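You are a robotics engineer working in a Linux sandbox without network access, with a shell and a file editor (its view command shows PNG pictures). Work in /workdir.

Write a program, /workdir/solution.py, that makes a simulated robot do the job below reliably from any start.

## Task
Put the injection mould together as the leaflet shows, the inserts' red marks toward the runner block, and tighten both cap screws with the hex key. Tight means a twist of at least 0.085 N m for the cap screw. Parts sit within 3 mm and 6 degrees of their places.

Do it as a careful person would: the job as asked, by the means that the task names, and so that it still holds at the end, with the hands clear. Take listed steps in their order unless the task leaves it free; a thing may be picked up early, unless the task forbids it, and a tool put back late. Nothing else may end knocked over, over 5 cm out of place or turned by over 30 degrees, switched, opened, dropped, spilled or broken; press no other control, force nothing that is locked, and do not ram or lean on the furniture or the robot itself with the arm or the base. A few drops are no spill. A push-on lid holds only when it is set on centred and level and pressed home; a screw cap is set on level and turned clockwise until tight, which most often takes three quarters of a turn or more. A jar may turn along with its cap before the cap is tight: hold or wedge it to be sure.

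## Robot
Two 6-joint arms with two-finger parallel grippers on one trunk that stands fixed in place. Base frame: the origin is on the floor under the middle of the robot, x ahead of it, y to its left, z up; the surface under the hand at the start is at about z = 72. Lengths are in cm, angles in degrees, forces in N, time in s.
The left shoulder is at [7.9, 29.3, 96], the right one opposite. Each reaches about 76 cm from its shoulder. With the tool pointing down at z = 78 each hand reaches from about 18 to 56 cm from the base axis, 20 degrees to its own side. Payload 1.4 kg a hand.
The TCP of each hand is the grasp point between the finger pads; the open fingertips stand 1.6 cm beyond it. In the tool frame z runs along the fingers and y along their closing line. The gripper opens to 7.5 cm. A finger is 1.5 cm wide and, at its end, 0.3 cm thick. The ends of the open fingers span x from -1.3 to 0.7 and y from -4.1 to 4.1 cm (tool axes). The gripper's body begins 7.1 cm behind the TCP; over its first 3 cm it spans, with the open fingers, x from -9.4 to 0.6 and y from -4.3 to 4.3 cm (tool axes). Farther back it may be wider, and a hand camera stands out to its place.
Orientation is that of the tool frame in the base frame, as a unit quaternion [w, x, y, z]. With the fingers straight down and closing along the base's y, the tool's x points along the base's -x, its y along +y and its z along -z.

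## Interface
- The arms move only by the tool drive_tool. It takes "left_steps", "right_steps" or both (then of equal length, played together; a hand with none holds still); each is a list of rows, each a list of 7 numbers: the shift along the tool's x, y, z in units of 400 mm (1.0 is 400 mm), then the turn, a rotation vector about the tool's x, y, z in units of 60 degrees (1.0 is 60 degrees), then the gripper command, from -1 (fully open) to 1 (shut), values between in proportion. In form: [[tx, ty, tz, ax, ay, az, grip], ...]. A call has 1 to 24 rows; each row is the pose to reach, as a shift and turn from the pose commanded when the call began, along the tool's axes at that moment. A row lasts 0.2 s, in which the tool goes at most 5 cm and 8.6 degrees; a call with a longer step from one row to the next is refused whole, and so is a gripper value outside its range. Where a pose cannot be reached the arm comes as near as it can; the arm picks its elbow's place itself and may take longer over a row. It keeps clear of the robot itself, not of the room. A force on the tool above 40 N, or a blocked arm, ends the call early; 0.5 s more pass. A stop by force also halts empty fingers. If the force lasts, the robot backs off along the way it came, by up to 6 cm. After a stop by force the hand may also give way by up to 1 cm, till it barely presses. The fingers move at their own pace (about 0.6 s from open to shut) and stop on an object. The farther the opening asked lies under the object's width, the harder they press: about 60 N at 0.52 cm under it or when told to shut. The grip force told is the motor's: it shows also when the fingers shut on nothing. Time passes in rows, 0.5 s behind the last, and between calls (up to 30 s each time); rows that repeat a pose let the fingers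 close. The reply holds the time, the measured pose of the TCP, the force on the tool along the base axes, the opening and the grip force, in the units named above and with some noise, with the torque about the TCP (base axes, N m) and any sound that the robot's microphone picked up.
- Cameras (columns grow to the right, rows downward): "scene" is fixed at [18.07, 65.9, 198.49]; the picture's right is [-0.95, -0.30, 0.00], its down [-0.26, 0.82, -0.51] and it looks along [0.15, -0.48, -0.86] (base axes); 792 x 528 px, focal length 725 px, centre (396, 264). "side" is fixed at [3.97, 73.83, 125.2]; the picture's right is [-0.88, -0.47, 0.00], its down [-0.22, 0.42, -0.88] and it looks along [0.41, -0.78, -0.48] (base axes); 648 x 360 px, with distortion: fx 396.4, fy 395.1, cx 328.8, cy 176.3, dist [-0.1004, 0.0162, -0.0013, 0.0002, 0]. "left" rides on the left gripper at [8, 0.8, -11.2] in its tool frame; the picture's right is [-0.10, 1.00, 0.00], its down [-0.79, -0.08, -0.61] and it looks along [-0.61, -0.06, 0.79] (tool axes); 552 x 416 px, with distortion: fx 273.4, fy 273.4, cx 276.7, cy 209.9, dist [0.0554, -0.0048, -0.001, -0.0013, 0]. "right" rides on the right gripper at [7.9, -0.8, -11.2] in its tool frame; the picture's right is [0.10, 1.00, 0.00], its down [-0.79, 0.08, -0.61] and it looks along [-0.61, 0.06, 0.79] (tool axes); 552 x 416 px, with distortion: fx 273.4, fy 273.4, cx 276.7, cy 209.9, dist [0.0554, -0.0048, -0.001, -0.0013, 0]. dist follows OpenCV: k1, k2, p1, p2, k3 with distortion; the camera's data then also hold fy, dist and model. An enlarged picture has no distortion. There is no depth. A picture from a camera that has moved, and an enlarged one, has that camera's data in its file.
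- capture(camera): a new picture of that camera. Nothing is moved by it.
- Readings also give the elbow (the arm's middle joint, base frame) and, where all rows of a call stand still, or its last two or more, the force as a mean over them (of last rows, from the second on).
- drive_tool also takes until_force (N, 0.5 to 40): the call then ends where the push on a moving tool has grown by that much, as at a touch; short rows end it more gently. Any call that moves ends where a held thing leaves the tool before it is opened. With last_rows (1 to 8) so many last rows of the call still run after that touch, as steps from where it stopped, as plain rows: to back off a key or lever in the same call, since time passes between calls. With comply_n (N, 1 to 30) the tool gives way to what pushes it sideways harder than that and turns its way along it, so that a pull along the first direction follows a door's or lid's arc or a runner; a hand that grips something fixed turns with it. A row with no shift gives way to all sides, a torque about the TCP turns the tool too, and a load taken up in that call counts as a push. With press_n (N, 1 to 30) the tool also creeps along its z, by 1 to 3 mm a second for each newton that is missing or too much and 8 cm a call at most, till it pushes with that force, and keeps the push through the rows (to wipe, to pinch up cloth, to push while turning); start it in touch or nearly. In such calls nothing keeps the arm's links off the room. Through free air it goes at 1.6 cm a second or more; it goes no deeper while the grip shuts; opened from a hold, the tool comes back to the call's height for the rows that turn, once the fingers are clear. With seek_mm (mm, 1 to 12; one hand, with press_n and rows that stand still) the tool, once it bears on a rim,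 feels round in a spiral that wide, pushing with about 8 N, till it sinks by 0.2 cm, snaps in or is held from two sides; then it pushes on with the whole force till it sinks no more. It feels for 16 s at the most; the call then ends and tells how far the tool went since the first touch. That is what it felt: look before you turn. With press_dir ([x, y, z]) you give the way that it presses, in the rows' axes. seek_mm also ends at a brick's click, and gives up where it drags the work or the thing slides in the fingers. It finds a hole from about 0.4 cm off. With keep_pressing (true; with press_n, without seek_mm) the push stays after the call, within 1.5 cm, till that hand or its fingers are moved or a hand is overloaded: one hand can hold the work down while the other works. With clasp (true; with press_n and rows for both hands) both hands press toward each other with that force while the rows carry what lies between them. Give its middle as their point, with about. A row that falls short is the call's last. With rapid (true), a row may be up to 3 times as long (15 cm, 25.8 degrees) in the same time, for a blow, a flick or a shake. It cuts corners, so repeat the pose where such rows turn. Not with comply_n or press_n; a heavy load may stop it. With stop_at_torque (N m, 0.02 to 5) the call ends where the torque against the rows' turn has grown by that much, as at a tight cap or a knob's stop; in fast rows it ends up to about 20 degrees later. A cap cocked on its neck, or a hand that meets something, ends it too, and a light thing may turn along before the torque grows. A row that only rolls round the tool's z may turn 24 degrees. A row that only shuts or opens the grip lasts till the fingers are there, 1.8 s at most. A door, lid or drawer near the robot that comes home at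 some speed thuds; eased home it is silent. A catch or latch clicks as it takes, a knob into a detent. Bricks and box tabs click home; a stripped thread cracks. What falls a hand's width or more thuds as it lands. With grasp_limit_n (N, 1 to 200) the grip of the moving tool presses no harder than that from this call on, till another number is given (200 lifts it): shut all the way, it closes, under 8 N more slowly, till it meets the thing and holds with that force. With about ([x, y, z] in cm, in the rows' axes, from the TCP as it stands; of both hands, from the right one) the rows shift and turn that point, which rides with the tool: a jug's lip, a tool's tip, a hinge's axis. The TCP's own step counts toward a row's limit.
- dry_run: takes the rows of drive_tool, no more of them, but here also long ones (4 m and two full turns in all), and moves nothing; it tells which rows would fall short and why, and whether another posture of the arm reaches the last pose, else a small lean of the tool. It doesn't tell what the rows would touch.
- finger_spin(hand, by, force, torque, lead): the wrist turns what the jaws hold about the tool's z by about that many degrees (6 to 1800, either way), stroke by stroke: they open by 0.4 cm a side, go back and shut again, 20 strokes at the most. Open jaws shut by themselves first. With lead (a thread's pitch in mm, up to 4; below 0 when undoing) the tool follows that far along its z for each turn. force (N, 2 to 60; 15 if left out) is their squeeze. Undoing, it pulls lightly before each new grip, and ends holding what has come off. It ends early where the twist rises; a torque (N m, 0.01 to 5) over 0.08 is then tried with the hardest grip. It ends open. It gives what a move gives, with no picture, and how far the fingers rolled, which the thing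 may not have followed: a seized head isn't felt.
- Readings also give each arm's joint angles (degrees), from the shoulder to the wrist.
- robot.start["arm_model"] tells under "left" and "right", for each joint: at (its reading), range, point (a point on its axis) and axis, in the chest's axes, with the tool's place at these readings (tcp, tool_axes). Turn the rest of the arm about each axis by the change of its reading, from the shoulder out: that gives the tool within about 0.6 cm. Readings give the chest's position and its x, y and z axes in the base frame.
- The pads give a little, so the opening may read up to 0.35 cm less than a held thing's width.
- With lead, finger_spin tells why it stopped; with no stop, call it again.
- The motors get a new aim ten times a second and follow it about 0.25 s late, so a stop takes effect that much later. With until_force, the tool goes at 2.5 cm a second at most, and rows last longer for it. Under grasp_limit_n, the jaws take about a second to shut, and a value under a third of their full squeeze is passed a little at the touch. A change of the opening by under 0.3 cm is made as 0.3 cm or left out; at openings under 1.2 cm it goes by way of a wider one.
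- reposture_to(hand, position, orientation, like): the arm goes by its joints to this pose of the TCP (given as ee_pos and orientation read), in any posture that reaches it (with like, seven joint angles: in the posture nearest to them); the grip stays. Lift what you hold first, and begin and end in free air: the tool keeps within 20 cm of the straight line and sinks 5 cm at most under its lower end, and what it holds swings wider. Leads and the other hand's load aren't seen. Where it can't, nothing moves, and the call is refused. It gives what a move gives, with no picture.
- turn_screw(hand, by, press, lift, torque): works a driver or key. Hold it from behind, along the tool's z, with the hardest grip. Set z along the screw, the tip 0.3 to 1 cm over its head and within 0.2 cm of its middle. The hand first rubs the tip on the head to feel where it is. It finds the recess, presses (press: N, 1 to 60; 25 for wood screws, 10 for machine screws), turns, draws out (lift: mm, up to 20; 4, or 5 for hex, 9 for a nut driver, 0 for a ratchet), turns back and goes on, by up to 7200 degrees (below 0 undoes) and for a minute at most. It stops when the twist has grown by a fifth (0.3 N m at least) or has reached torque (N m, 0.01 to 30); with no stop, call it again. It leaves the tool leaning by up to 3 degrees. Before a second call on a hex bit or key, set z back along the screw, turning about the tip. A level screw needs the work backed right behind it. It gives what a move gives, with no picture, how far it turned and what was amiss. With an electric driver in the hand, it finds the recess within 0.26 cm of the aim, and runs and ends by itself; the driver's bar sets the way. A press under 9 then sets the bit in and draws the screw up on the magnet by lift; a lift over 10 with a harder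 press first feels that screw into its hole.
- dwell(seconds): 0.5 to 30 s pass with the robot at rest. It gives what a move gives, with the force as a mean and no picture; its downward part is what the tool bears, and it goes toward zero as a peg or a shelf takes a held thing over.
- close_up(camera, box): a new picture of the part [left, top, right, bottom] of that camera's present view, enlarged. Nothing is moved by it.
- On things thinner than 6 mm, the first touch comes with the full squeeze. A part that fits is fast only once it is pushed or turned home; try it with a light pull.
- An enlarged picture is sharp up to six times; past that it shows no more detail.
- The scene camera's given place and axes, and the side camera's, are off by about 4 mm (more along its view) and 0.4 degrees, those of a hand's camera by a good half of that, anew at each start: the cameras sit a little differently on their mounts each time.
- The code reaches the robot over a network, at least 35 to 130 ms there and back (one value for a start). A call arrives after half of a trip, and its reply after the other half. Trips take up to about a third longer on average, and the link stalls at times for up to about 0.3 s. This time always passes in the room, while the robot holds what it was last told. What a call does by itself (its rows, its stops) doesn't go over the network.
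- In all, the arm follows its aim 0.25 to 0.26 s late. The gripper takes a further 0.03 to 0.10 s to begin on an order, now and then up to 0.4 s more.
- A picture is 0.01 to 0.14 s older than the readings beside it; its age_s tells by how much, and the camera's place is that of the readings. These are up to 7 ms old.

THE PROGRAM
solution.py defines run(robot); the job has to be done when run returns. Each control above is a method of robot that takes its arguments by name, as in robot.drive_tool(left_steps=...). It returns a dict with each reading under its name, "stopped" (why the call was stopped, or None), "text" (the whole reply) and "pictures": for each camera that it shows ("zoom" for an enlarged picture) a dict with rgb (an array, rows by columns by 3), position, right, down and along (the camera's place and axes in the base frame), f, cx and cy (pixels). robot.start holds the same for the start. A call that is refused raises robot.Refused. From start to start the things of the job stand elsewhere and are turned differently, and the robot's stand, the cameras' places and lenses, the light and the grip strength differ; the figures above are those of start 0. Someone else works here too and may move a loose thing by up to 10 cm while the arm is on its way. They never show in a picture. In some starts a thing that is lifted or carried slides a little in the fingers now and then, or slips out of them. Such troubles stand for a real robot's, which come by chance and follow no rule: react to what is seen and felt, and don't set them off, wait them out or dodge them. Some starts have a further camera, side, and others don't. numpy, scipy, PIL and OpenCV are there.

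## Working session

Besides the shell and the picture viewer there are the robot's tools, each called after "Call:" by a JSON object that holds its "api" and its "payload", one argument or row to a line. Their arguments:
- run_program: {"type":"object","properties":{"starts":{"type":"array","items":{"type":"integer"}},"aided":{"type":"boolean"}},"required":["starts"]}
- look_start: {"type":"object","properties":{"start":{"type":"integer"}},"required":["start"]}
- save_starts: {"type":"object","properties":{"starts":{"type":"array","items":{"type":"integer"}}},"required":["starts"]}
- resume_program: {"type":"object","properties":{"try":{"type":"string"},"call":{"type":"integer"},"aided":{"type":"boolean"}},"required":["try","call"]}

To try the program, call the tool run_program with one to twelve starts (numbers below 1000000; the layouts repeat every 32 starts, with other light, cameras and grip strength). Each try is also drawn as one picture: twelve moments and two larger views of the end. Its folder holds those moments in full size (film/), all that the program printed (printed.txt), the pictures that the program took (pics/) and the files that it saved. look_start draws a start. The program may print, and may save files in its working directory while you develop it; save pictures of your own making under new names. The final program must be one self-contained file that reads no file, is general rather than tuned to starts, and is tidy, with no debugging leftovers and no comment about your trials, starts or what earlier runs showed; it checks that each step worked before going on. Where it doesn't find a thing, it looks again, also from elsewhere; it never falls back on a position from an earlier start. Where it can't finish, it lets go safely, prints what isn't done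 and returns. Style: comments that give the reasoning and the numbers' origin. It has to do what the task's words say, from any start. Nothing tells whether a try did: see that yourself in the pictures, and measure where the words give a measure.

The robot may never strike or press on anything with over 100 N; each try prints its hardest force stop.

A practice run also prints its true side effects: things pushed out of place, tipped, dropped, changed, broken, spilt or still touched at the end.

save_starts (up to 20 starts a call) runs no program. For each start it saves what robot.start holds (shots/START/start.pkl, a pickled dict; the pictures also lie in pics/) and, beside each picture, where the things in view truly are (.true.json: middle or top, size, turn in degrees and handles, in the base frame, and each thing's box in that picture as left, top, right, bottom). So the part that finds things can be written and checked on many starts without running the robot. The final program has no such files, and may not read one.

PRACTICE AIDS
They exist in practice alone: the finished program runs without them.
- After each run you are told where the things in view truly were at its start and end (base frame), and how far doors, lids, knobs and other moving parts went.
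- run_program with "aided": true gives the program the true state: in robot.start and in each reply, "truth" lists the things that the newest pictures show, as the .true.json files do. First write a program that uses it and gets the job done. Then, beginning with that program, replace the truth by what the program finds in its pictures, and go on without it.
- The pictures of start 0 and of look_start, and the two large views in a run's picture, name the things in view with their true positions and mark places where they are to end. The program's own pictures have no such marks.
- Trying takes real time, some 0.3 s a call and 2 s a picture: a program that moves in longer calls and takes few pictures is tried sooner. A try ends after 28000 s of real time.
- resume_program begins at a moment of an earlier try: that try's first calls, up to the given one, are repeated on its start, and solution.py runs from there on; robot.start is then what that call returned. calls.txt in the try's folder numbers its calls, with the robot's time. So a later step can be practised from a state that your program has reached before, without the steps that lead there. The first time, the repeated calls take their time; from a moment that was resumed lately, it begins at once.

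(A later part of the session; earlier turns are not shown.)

```bash
cd /workdir && cat src/70_job.py; cat dev/rec.py; cat dev/build.py; cat dev/rep.sh
```

```text
# ---------------------------------------------------------------- the job

# The leaflet's steps: the kind of part, its place, and the heights over that at which it can catch on the way in.
STEPS = ([(BRASS, shift(0, 0, 0.5), [1.1]), (RUNNER, pose(rot(90 * Z), (0, 0, POCKET_FLOOR)), [2.3, 1.2])]
         + [(INSERT, pose(rot(90 * side * Z), (0, 3.6 * side, POCKET_FLOOR)), [1.2]) for side in (-1, 1)]
         + [(CORE, shift(*hole, 2.6), [1.2]) for hole in CORE_HOLES]
         + [(PILLAR, shift(*hole, 0.6), [2.2]) for hole in PILLAR_HOLES]
         + [(PLATE, shift(0, 0, INSERT_TOP), [2.2])]
         + [(SCREW, shift(*hole, SCREW_START + SCREW.drop), [PLATE_TOP - SCREW_START - SCREW.drop]) for hole in SCREW_HOLES]
         + [(BUSH, shift(0, 0, INSERT_TOP), [1.4]), (RING, shift(0, 0, PLATE_TOP), [1.4])])


def get_ready(bench):
    """Finds the station, measures each hand's camera against the plain mat, and looks the table over."""
    find_station(bench)
    for arm in bench.arms[::-1]:
        for count in range(6):
            if look_toward(bench, np.array([-6.0, 15 * arm.side, 0]), 2.5 * count, [arm]):
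                measured = bench.measure_mount(arm)
                if bench.look(arm).located and measured:
                    break
        if not arm.located:
            raise Setback(f"the {arm.name} hand's camera doesn't make out the station")
    search(bench, lambda: not bench.missing(), np.zeros(3))


def free_hand(bench, move):
    """Leaves the hand empty, open and clear. Tells whether it laid its part down in good order."""
    arm = move.arm
    if arm.held is not None:
        try:
            rise(arm)
            put_aside(bench, move)
            return True
        except Setback as setback:
            print(setback)
    with suppress(Setback):
        if arm.held is not None:      # it isn't let fall, but lowered onto what is under it
            skin = at(arm.tool() @ arm.grasp, arm.held.kind.skin)
            arm.follow(arm.line(raised(arm.tool(), (support(bench, skin) - skin[:, 2]).max()), 0.6))
            arm.held.T = arm.tool() @ arm.grasp
    arm.held = None
    with suppress(Setback):
        arm.set_grip(max(move.opening))
        if min(Surroundings(bench, arm).room(arm.q, arm.opening)) < 2.5:
            rise(arm)
    return False


def seen_in_mould(bench, part, goal):
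    """Looks from another side whether a part is in its place after all, or has stuck on its way in."""
    arm = look_toward(bench, at(goal, part.kind.middle), 2.5, bench.arms)
    if arm is None or not bench.look(arm).located:
        return False
    part.T, points, fits = None, at(goal, part.kind.points), []
    view = bench.look(arm, np.r_[points, points + 2 * Z], 1.5)
    for height in (0, 0.6, 1.2, 1.8):
        part.T = raised(goal, height)
        if bench.track(view, part, spread(0.05, 0.05, 0.3, 2, 2, 2)) and part.match > 0.65:
            fits.append((part.match, part.T))
    if fits:
        part.T = max(fits, key=lambda f: f[0])[1]
    return bool(fits)


def find_again(bench, kind, near):
    search(bench, lambda: all(p.kind is not kind for p in bench.missing()), near * (1, 1, 0))


def recover(bench, part, move):
    """After a setback: frees the hand, and finds out anew where the part is."""
    if free_hand(bench, move):
        return
    near, goal = part.middle(), raised(move.end, -part.kind.drop)
    if move.last and norm(near - at(goal, part.kind.middle)) < 4 and seen_in_mould(bench, part, goal):
        return
    part.T, part.lost = None, True
    detect(bench, move.arm, bench.look(move.arm), 0.76)
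    find_again(bench, part.kind, near)


def lies_at(part, goal):
    """Whether a part is at this pose, as closely as the task asks."""
    return any(norm(off[:3]) < 0.3 and norm(off[3:] * (1, 1, not part.kind.round)) < 6
               for off in map(twist, inv(goal) @ part.T @ part.kind.turns))


def bring(bench, kind, goal, finish):
    """Carries a part of this kind to the goal, by way of the mat if it needs another hand
    or grasp. finish(move) sets it down there. Returns the part."""
    def loose():
        return [p for p in bench.lying_about() if p.kind is kind and not p.fitted]
    shunned, doubted = [], False
    for _ in range(12):
        if not loose() and not search(bench, loose, goal[:3, 3]):
            raise Setback(f"no {kind.name} is to be found")
        plans = [(moves, p) for p in loose() for moves in [plan_moves(bench, p, goal, shunned)] if moves]
        if not plans and doubted:
            raise Setback(f"the {kind.name} is out of reach")
        if not plans:       # it may have been seen wrongly
            part, doubted = loose()[0], True
            near, part.T, part.lost = part.middle(), None, True
            find_again(bench, kind, near)
            continue
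        (move, *_), part = min(plans, key=lambda plan: len(plan[0]))
        try:
            take(bench, part, move)
            if move.last:
                finish(move)
                return part
            lay_down(bench, move)
            shunned = []
        except Setback as setback:
            print(setback)
            shunned.append((move.arm, move.grasp))
            recover(bench, part, move)
            if part.T is not None and lies_at(part, raised(goal, -kind.drop)):
                return part
    raise Setback(f"the {kind.name} couldn't be brought to its place")


def assemble(bench, kind, goal, rims):
    part = bring(bench, kind, goal, lambda move: fit_in(bench, move, rims))
    # It stands level on its seat; only its play sideways is taken from the pictures.
    goal = raised(goal, -kind.drop)
    off = min(map(twist, inv(goal) @ part.T @ kind.turns), key=norm)
    part.T, part.fitted = goal @ from_twist(off * (1, 1, 0, 0, 0, 1)), True


def key_on_rests(bench):
    """Sees to it that the key lies on its rests, and returns its pose there."""
    key = bench.parts[-1]
    if key.T is None:
        search(bench, lambda: key.T is not None, KEY_HOME[:3, 3])
    if key.T is None or (np.abs(twist(inv(KEY_HOME) @ key.T)) > (0.9, 0.5, 1.0, 8, 10, 12)).any():
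        bring(bench, KEY, KEY_HOME, lambda move: lay_down(bench, move))
    return KEY_HOME @ from_twist(twist(inv(KEY_HOME) @ key.T) * (1, 0, 1, 0, 1, 0))


def tighten(bench, screw):
    """Tightens a screw with the key. Having rolled in the jaws, the key has to be taken anew from its rests
    for more work. The screw is tight once its flats show that it has stayed behind the turning hand."""
    arm, key, unrolled = bench.arms[1], bench.parts[-1], None
    stroke = finger_stroke(bench, arm, screw)
    for count in range(7):
        move = Move(arm, WORKING_GRASP, key_on_rests(bench), KEY_HOME, (1.9, 1.9), True)
        flats = look_into(bench, arm, screw, stroke[(len(stroke) // 2 + 7 * count) % len(stroke)])
        if flats is None:
            continue
        if unrolled is not None and 7 < (flats - unrolled) % 60 < 45:
            return
        try:
            unrolled = None
            take(bench, key, move)
            unrolled = work_key(bench, arm, screw, flats)
            lay_down(bench, move)
        except Setback as setback:
            print(setback)
            recover(bench, key, move)
    raise Setback("a cap screw couldn't be tightened")


def work_plan(bench):
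    """The job's steps in their order: what each is called, what does it, and whether later ones depend on it."""
    steps = [("looking the table over", lambda: get_ready(bench), True)]
    for step in STEPS:
        if step[0] is BUSH:
            steps.append(("running the cap screws down", lambda: run_down(bench), True))
        steps.append((f"fitting a {step[0].name}", functools.partial(assemble, bench, *step), True))
    steps += [("tightening a cap screw", functools.partial(tighten, bench, p), False) for p in bench.parts if p.kind is SCREW]
    return steps + [("laying the hex key on its rests", lambda: key_on_rests(bench), False)]


def work_through(bench, steps):
    undone = []
    while steps:
        name, step, needed = steps.pop(0)
        try:
            step()
        except Setback as setback:
            print(setback)
            undone.append(name)
            if needed:
                break
    for arm in bench.arms:
        with suppress(Setback):
            bench.park(arm)
    undone += [name for name, _, _ in steps]
    print("Not done: " + "; ".join(undone) if undone else "The mould is together, and both cap screws are tight.")


def run(robot):
    bench = Bench(robot)
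    work_through(bench, work_plan(bench))
# dev: helpers for experiments on the robot
from lib import *
import lib,os,types
def truth_origin(robot):
    b=[t for t in robot.start['truth'] if t['name']=='brass sprue pin'][0]['centre'];return np.array([b[0]-2,b[1]-25.1,72.8])
from t_plan import truth_parts,KINDS
_log=open('log.txt','w',buffering=1) if '/runs/' in os.getcwd() else sys.stdout
def log(*a): print(*a,file=_log)
EVENTS=[];SEEN=set()
def _print(*a): log('PRINT',*a);EVENTS.append(' '.join(map(str,a)))
lib.print=_print
class Counted:
    """robot proxy: counts calls"""
    def __init__(s,robot,n=0): s.r=robot;s.n=n;s.start=robot.start;s.Refused=robot.Refused;s.time=0;s.most=1e9
    def __getattr__(s,name):
        f=getattr(s.r,name)
        def g(**k):
            assert s.n<s.most,'call limit'
            r=f(**k);s.n+=1;s.time=r.get('time',s.time);s.last=r
            if r.get('stopped'): log('    STOP',name,r['stopped'])
            odd=[l for l in r.get('text','').split('\n') if l and not l.startswith(('time','left_','right_','chest')) and 'of its own' not in l]
            odd=[l for l in odd if l[:25] not in SEEN or any(w in l.lower() for w in('crack','thud','click','hear','sound'))]
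            for l in odd: SEEN.add(l[:25]);log('    TEXT',s.n,l[:200])
            return r
        return g
_n=[0];VIEWS=[];MOVES=[]
def snap(view,tag,extra=(),**meta):
    os.makedirs('dbg',exist_ok=True);_n[0]+=1
    im=draw(view,list(getattr(view,'outlines',[]))+list(extra));cv2.putText(im,f'{_n[0]} {tag}',(4,im.shape[0]-6),0,.45,(0,255,0),1,cv2.LINE_AA)
    cv2.imwrite(f'dbg/{_n[0]:04d}_{tag.split()[0]}.jpg',im)
    if meta: VIEWS.append(dict(n=_n[0],T=view.T,call=getattr(view,'call',None),hiders=[h.T for h in view.hiders],**meta))
def _patch():
    look,track,jerk,follow,picture=Bench.look,Bench.track,Arm.jerk,Arm.follow,Arm.picture
    def picture2(arm,*a,**k):
        v=picture(arm,*a,**k);v.call=arm.robot.n;v.opening=arm.opening;v.arm=arm.name;return v
    def look2(b,arm,*a,**k):
        p=arm.tool()@shift(0,0,2);v=look(b,arm,*a,**k);v.look_outlines=getattr(v,'outlines',[]);v.outlines=[]
        n=sum(len(o.uv) for o in v.look_outlines);g=sum(o.good.sum() for o in v.look_outlines if hasattr(o,'good'))
        if not a: snap(v,f'look {v.located}',v.look_outlines,kind=None,ok=v.located,opening=arm.opening)
        log(f'  look {"" if a else "#%d"%_n[0]} {arm.name} t={b.robot.time} ok={v.located} {g}/{n}',twist(inv(p)@arm.tool()@shift(0,0,2)))
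        return v
    def track2(b,view,part,doubt,*a,**k):
        T=part.T;ok=track(b,view,part,doubt,*a,**k);d=twist(inv(T)@part.T)
        snap(view,f'track {part.kind.name} {ok} {part.match:.2f}',getattr(view,'look_outlines',[]),kind=part.kind.name,P=part.T,ok=ok,match=part.match,opening=getattr(view,'opening',0),held=any(a.held is part for a in b.arms))
        log(f'  track #{_n[0]} {part.kind.name} {ok} {part.match:.2f}/{part.seen}',d);return ok
    def jerk2(a,change):
        q=a.q;jerk(a,change);log('    jerk',change[-3:],'->',a.q-q)
    def follow2(a,path,**k):
        q=a.q;ff=np.sign(np.array(list(path))[-1]-q)*a.friction();r=follow(a,path,**k);path=np.array(list(path));t=a.tool(path[-1])
        MOVES.append((a.name,a.held.kind.name if a.held else None,q,path,a.q,0,ff-a.sag(a.q)))
        log('    follow',len(path),path[-1]-q,'err',a.q-path[-1],'tip',(a.tool()[:3,3]-t[:3,3]));return r
    Bench.look,Bench.track,Arm.jerk,Arm.follow,Arm.picture=look2,track2,jerk2,follow2,picture2
_patch()
def finish():
    pickle.dump(MOVES,open('moves.pkl','wb'));pickle.dump(VIEWS,open('views.pkl','wb'))
def aided_bench(robot):
    O=truth_origin(robot);b=Bench(Counted(robot))
    for a in b.arms: a.base=shift(-O)
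    b.parts=truth_parts(robot.start['truth'],O)
    for p in b.parts:
        if p.kind is BRASS: p.T=shift(2,25.1,.4)
        if p.kind is PILLAR: p.T=shift(*min(PILLAR_RACK_HOLES,key=lambda h:abs(h[1]-p.T[1,3])),.4)
        if p.kind is BUSH: p.T=shift(-7.5,-30.5,1.17)
    for a in b.arms: b.park(a)
    for a in b.arms: log('mount',b.measure_mount(a),twist(a.mount));b.look(a)
    b.O=O;return b,O
def checkpoint(b,name):
    """state without robot, kinds by name"""
    arms=[{k:(b.parts.index(v) if k=='held' and v is not None else v) for k,v in a.__dict__.items() if k!='robot'} for a in b.arms]
    parts=[{**{k:v for k,v in p.__dict__.items() if k not in('shape','kind','only_view')},'kind':p.kind.name} for p in b.parts]
    pickle.dump(dict(arms=arms,parts=parts,n=b.robot.n,O=getattr(b,'O',None)),open(f'cp_{name}.pkl','wb'));log('CHECKPOINT',name,'call',b.robot.n)
def restore(robot,run,name):
    d=pickle.load(open(f'/workdir/runs/{run}/cp_{name}.pkl','rb'));c=Counted(robot,d['n']);c.start=start(0);b=Bench(c);b.O=d['O']
    kinds={k.name:k for k in lib.__dict__.values() if isinstance(k,Kind)}
    b.parts=[]
    for p in d['parts']:
        q=Part(kinds[p.pop('kind')]);q.__dict__.update(p);b.parts.append(q)
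    for a,s in zip(b.arms,d['arms']):
        a.__dict__.update(s)
        if a.held is not None: a.held=b.parts[a.held]
        if '/runs/' in os.getcwd():
            q=a.q;a.read(robot.start);assert np.abs(a.q-q).max()<3,('replay differs',a.q-q)
    c.time=robot.start['time']
    return b
def trace(*names):
    for n in names:
        def w(fn,n):
            def g(*a,**k):
                log('>',n,*[x.kind.name for x in a if isinstance(x,Part)]);r=fn(*a,**k)
                arm=[x for x in a if isinstance(x,Arm)]
                if arm and arm[0].held is not None: T=arm[0].tool()@arm[0].grasp;log('<',n,T[:3,3],rotvec(swing(Z,T[:3,2]))[:2],round(heading(T[:3,0]),1),arm[0].reply[arm[0].name+'_force'],'t',arm[0].reply['time'])
                return r
            return g
        f=w(getattr(lib,n),n);setattr(lib,n,f);globals()[n]=f
_cert=lib.certainty
def _cert2(b,v,p):
    c=_cert(b,v,p);log(f'    certainty {p.kind.name} {c:.2f} match {p.match:.2f}',p.middle());return c
lib.certainty=_cert2
def compare(b,i):
    """found parts against the saved truth of this layout"""
    O=origin(i%32)+[0,0,72.8];out=[]
    for p in b.lying_about():
        tr=[t for t in truth(i%32) if t['name']==p.kind.name and 'centre' in t]
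        if not tr or p.kind is KEY: continue
        t=min(tr,key=lambda t:norm(np.array(t['centre'])-O-p.middle()));d=p.middle()-(np.array(t['centre'])-O);tilt=angle_between(Z,p.T[:3,2])
        if p.kind.round and p.kind not in(SCREW,BUSH,RING): tilt=min(tilt,180-tilt);t['tilt']=min(t['tilt'],180-t['tilt'])
        yaw=wrap(heading(p.T[:3,0])-t['yaw']) if p.kind is INSERT else 0
        log('PART',p.kind.name,p.middle(),d,round(tilt),t['tilt'],round(yaw))
        if norm(d)>.6 or abs(tilt-t['tilt'])>8 or abs(yaw)>8: out.append(f"{p.kind.name} off {d} tilt {tilt:.0f}/{t['tilt']} yaw {yaw:.0f}")
    return out
def start_number():
    return int(os.getcwd().split('start')[-1].split('_')[0])
def crash():
    import traceback;t=traceback.format_exc();log(t);return 'CRASH '+' | '.join(l.strip() for l in t.splitlines()[-4:] if '^^' not in l)
def limit(b,n): b.robot.most=b.robot.n+n

def dev_run(robot,run=None,name=None,stop=None,most=4500):
    """the whole job with logs and checkpoints, or its rest from a checkpoint"""
    b=restore(robot,run,name) if run else Bench(Counted(robot));limit(b,most);out=''
    if 'truth' in robot.start and not run: b.O=truth_origin(robot)
    def wrapped(k,step):
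        def f():
            log('=== STEP',k,step[0],'t',b.robot.time,'call',b.robot.n,'cpu',round(time.process_time()));step[1]()
            if k==0: EVENTS.extend(compare(b,start_number()))
            checkpoint(b,str(k))
        return step[0],f,step[2]
    steps=[wrapped(k,s) for k,s in enumerate(work_plan(b))][int(name)+1 if run else 0:stop]
    try: work_through(b,steps)
    except Exception: out=crash()
    finally: finish();log('END t',b.robot.time,'cpu',time.process_time());print(out,[e[:70] for e in EVENTS[:8]+EVENTS[8:][-2:]],len(EVENTS))
_pm=lib.plan_moves
def _pm2(b,p,*a):
    m=_pm(b,p,*a);log('PLAN',p.kind.name,p.middle(),None if m is None else [(x.arm.name,p.kind.grasps.index(x.grasp),round(angle_between(-Z,(x.begin@x.approach)[:3,2])),x.opening,x.end[:3,3],'skew' if not np.allclose(x.approach,x.grasp.G) else '') for x in m]);return m
lib.plan_moves=_pm2
def _tr(r): return [(t['centre'],t['yaw']) for t in r.get('truth',[]) if t['name']=='cap screw']
_kt,_li=lib.key_thickness,lib.look_into
def _kt2(b,a):
    w=_kt(b,a);T=a.held.T;log('KEY',round(heading(T[:3,0]),1),T[:3,3],'open',a.opening,'w %.3f'%w,(a.aim-a.q)[3:],_tr(b.robot.last));return w
def _li2(b,a,s,t):
    f=_li(b,a,s,t);log('FLATS',s.T[:3,3],f,_tr(b.robot.last));return f
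lib.key_thickness,lib.look_into=_kt2,_li2
import glob
parts=[open(f).read().strip('\n') for f in sorted(glob.glob('/workdir/src/*.py'))]
open('/workdir/solution.py','w').write('\n\n\n'.join(parts)+'\n')
#!/bin/bash
# summary of a batch: rep.sh 040
for d in /workdir/runs/$1_start*; do echo "## ${d##*start} $(grep -E '^END' $d/log.txt | cut -c1-22) calls $(wc -l < $d/calls.txt) survey $(grep -m1 'STEP 1 ' $d/log.txt | awk '{print $(NF-4)}')"; grep -E "^(=== STEP|PRINT|    STOP|    TEXT.*(heard|leant|reach))" $d/log.txt | awk '/^===/{s=$3;next} {sub(/^PRINT /,""); sub(/^ +/,""); print "   ["s"] " substr($0,1,90)}' | uniq -c | sed 's/^ *1 /  /;s/^ *\([0-9]\+\) /  \1x/' | head -${2:-12}; done
```

```bash
cd /workdir && cat /tmp/t1.py; cat dev/ed.py; cat dev/replay.py; cat dev/t_plan.py; cat dev/lib.py
```

```text
import sys; sys.path.insert(0,'/workdir/dev')
from lib import *
from replay import *
def runner(c,inset):
    shape = Shape().block(span(1.1), span(2.1), (c, 2.4))
    if inset:
        shape.rectangle(span(1.1-c), span(2.1-c), 0)
        shape.solids=[Solid([(x*(1.1-i),y*(2.1-i),z) for x in(-1,1) for y in(-1,1) for i,z in((c,0),(0,c),(0,2.4))])]
    else: shape.solids = [box(span(1.1), span(2.1), (0, 2.4))]
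    for x, y in itertools.product((-1, 1), span(0.23)):
        shape.line((0.45 * x, y, 2.4), (1.1 * x, y, 2.4), Y).line((1.1 * x, y, 2.4), (1.1 * x, y, 2.2), Y)
        shape.line((1.1 * x, y, 2.2), (1.1 * x, 0, 2.2), Z)
    return shape.rim(0.46, 2.4).rim(0.46, 0)
def insert(c,inset):
    shape = Shape().block(span(2.1), span(2.1), (c, 2.4))
    for side in (-1, 1):
        shape.rim(0.42, 2.2, (0.7, 0.85 * side), shade=0)
        shape.rectangle((-2.08, -1.71), (0.4 * side, 1.6 * side), 2.42)
    if inset:
        shape.rectangle(span(2.1-c), span(2.1-c), 0)
        shape.solids=[Solid([(x*(2.1-i),y*(2.1-i),z) for x in(-1,1) for y in(-1,1) for i,z in((c,0),(0,c),(0,2.2))]), box((-2.1, -1.7), span(2.1), (c, 2.4))]
    else: shape.solids = [box(span(2.1), span(2.1), (0, 2.2)), box((-2.1, -1.7), span(2.1), (0, 2.4))]
    return shape
def test(items,shapes):
    out=[]
    for run,n in items:
        v=views(run)[n];view=view_of(run,v);row=[]
        for s in shapes:
            b=Body(s,v['P']);align(view,[b],spread(.06,.06,.06,.8,.8,1.5),fix);row.append(b.match)
        out.append(row)
    print(np.round(np.mean(out,0),3),np.round(np.min(out,0),2),len(out))
def pick(runs,kind,cond):
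    return [(r,n) for r in runs for n,v in views(r).items() if v['kind']==kind and v['ok'] and cond(n,v)]
S=[runner(.08,0)]+[runner(c,1) for c in(.08,.1,.12,.15)]
test([('040_start18',n) for n in (504,505,506,507,508,509,511,514,602,603,604,605,606,607,608,610,611)],S)
test(pick(['040_start3','040_start7','040_start2'],'runner block',lambda n,v:v['match']>.8 and v['P'][2,2]>.9)[::3],S)
S=[insert(.11,0)]+[insert(c,1) for c in(.08,.1,.12,.15)]
test([('040_start5',n) for n in (1140,1141,1145,1150)],S)
test(pick(['040_start3','040_start7','040_start2'],'cavity insert',lambda n,v:v['match']>.8 and v['P'][2,2]>.9)[::5],S)
def ring(black,shade):
    shape = Shape(black=black).rod(2.4, (0, 0, 0), (0, 0, 1.1), shade, solid=False)
    for radius, z in itertools.product((2.4, -1.33), (0, 1.1)): shape.rim(radius, z,shade=shade)
    shape.solids=RING.shape.solids;return shape
test(pick(['040_start3','040_start7','040_start2','040_start1','040_start9','040_start15','040_start21','040_start28'],'locating ring',lambda n,v:v['match']>.6)[::3]+[('040_start26',1613)],[ring(1,1),ring(1,0),ring(0,0)])
def sub(path,a,b,count=1):
    path='/workdir/'+path;s=open(path).read();assert a in s,(path,a);open(path,'w').write(s.replace(a,b,count))
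def between(path,a,b,new):
    """replace from the start of a up to (not including) b; b=None: to the end"""
    path='/workdir/'+path;s=open(path).read();i=s.index(a);j=len(s) if b is None else s.index(b,i+1);open(path,'w').write(s[:i]+new+s[j:])
from lib import *
from util import loadpic
import functools
@functools.lru_cache(None)
def _files(run):
    calls=[int(l.split()[0]) for l in open(f'/workdir/runs/{run}/calls.txt') if 'capture' in l or 'close_up' in l]
    fs=sorted([f for f in glob.glob(f'/workdir/runs/{run}/pics/*.png') if '/000_' not in f],key=lambda f:int(f.split('/')[-1].split('_')[0]))
    return dict(zip(calls,fs))
def views(run): return {v['n']:v for v in pickle.load(open(f'/workdir/runs/{run}/views.pkl','rb'))}
def view_of(run,v):
    w=View(loadpic(_files(run)[v['call']]),v['T']);w.hiders=[Body(hand_shape(round(v['opening'],1)),v['hiders'][0],margin=.12)];return w
fix=[Body(s(),np.eye(4)) for s in (mat_shape,racks_shape,bolster_shape)];fix[0].margin=-.15
KINDS={k.name:k for k in PARTS}
from lib import *
class R:
    def __init__(s,i): s.start=start(i)
KINDS={k.name:k for k in(BRASS,CORE,PILLAR,RUNNER,INSERT,PLATE,SCREW,BUSH,RING)}
def truth_parts(tr,O):
    out=[]
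    for t in tr:
        if t['name'] not in KINDS: continue
        k=KINDS[t['name']];Rm=rot(t['yaw']*Z)
        if k is PLATE: Rm=Rm@rot(90*Z)
        if t['tilt']>45: Rm=Rm@rot(t['tilt']*Y)
        c=np.array(t['centre'])-O
        out.append(Part(k,pose(Rm,c)@shift(-k.middle)))
    return out
def bench_for(i):
    b=Bench(R(i));O=origin(i)+[0,0,72.8]
    for a in b.arms: a.base=shift(-O)
    b.parts=truth_parts(truth(i),O);return b,O
def brief(m): return 'NONE' if m is None else '>'.join(x.arm.name[0]+str(round(angle_between(-Z,(x.begin@x.grasp.G)[:3,2]))) for x in m)
if __name__=='__main__':
  for i in (map(int,sys.argv[1:]) if sys.argv[1:] else range(32)):
    b,O=bench_for(i);s=f'{i} ';t=time.time()
    for kind,g,_ in STEPS:
        ps=[p for p in b.parts if p.kind is kind and not p.fitted]
        if not ps: continue
        p=ps[0];m=plan_moves(b,p,g)
        if m is None or len(m)>2 or sys.argv[1:]: s+=p.kind.name.split()[0]+':'+brief(m)+(str(p.middle()+O*(1,1,0)) if m is None else '')+' '
        p.T=g;p.fitted=True
    print(s,round(time.time()-t,1),flush=True)
# dev: load the source parts as one module
import glob,sys,pickle,json,time
sys.path.insert(0,'/workdir/dev')
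for _f in sorted(glob.glob('/workdir/src/*.py')):
    exec(compile(open(_f).read(),_f,'exec'),globals())
from util import sheet,plot,origin,truth,start
np.set_printoptions(precision=2,suppress=True,linewidth=170)
def draw(view,outlines=None,k=1,gamma=0.8):
    im=(255*(view.rgb[:,:,::-1]/255.)**gamma).astype(np.uint8).copy()
    if k!=1: im=cv2.resize(im,None,fx=k,fy=k,interpolation=cv2.INTER_CUBIC)
    for o in (outlines if outlines is not None else getattr(view,'outlines',[])):
        if o.body.T is not None: o.locate()
        good=getattr(o,'good',np.ones(len(o.uv),bool))
        for p,g in zip(o.uv,good): cv2.circle(im,tuple(np.round(((p+.5)*k-.5)*16).astype(int)),14,(0,255,255) if g else (0,0,255),-1,cv2.LINE_AA,4)
    return im
def rectify(view,T,z,x,y,res=60):
    xs=np.arange(x[0],x[1],1/res);ys=np.arange(y[0],y[1],1/res)
    P=np.stack(np.meshgrid(xs,ys),-1).reshape(-1,2);P=np.c_[P,np.full(len(P),z)]
    uv=view.project(at(T,P)).reshape(len(ys),len(xs),2).astype(np.float32)
    im=cv2.remap(view.rgb[:,:,::-1].copy(),uv[...,0],uv[...,1],cv2.INTER_CUBIC)
    for a in range(int(np.ceil(x[0])),int(x[1])+1):
        for b in range(int(np.ceil(y[0])),int(y[1])+1):
            p=(int(round((a-x[0])*res)),int(round((b-y[0])*res)));cv2.drawMarker(im,p,(0,0,255) if a and b else (255,0,0),cv2.MARKER_CROSS,5)
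    return im
```

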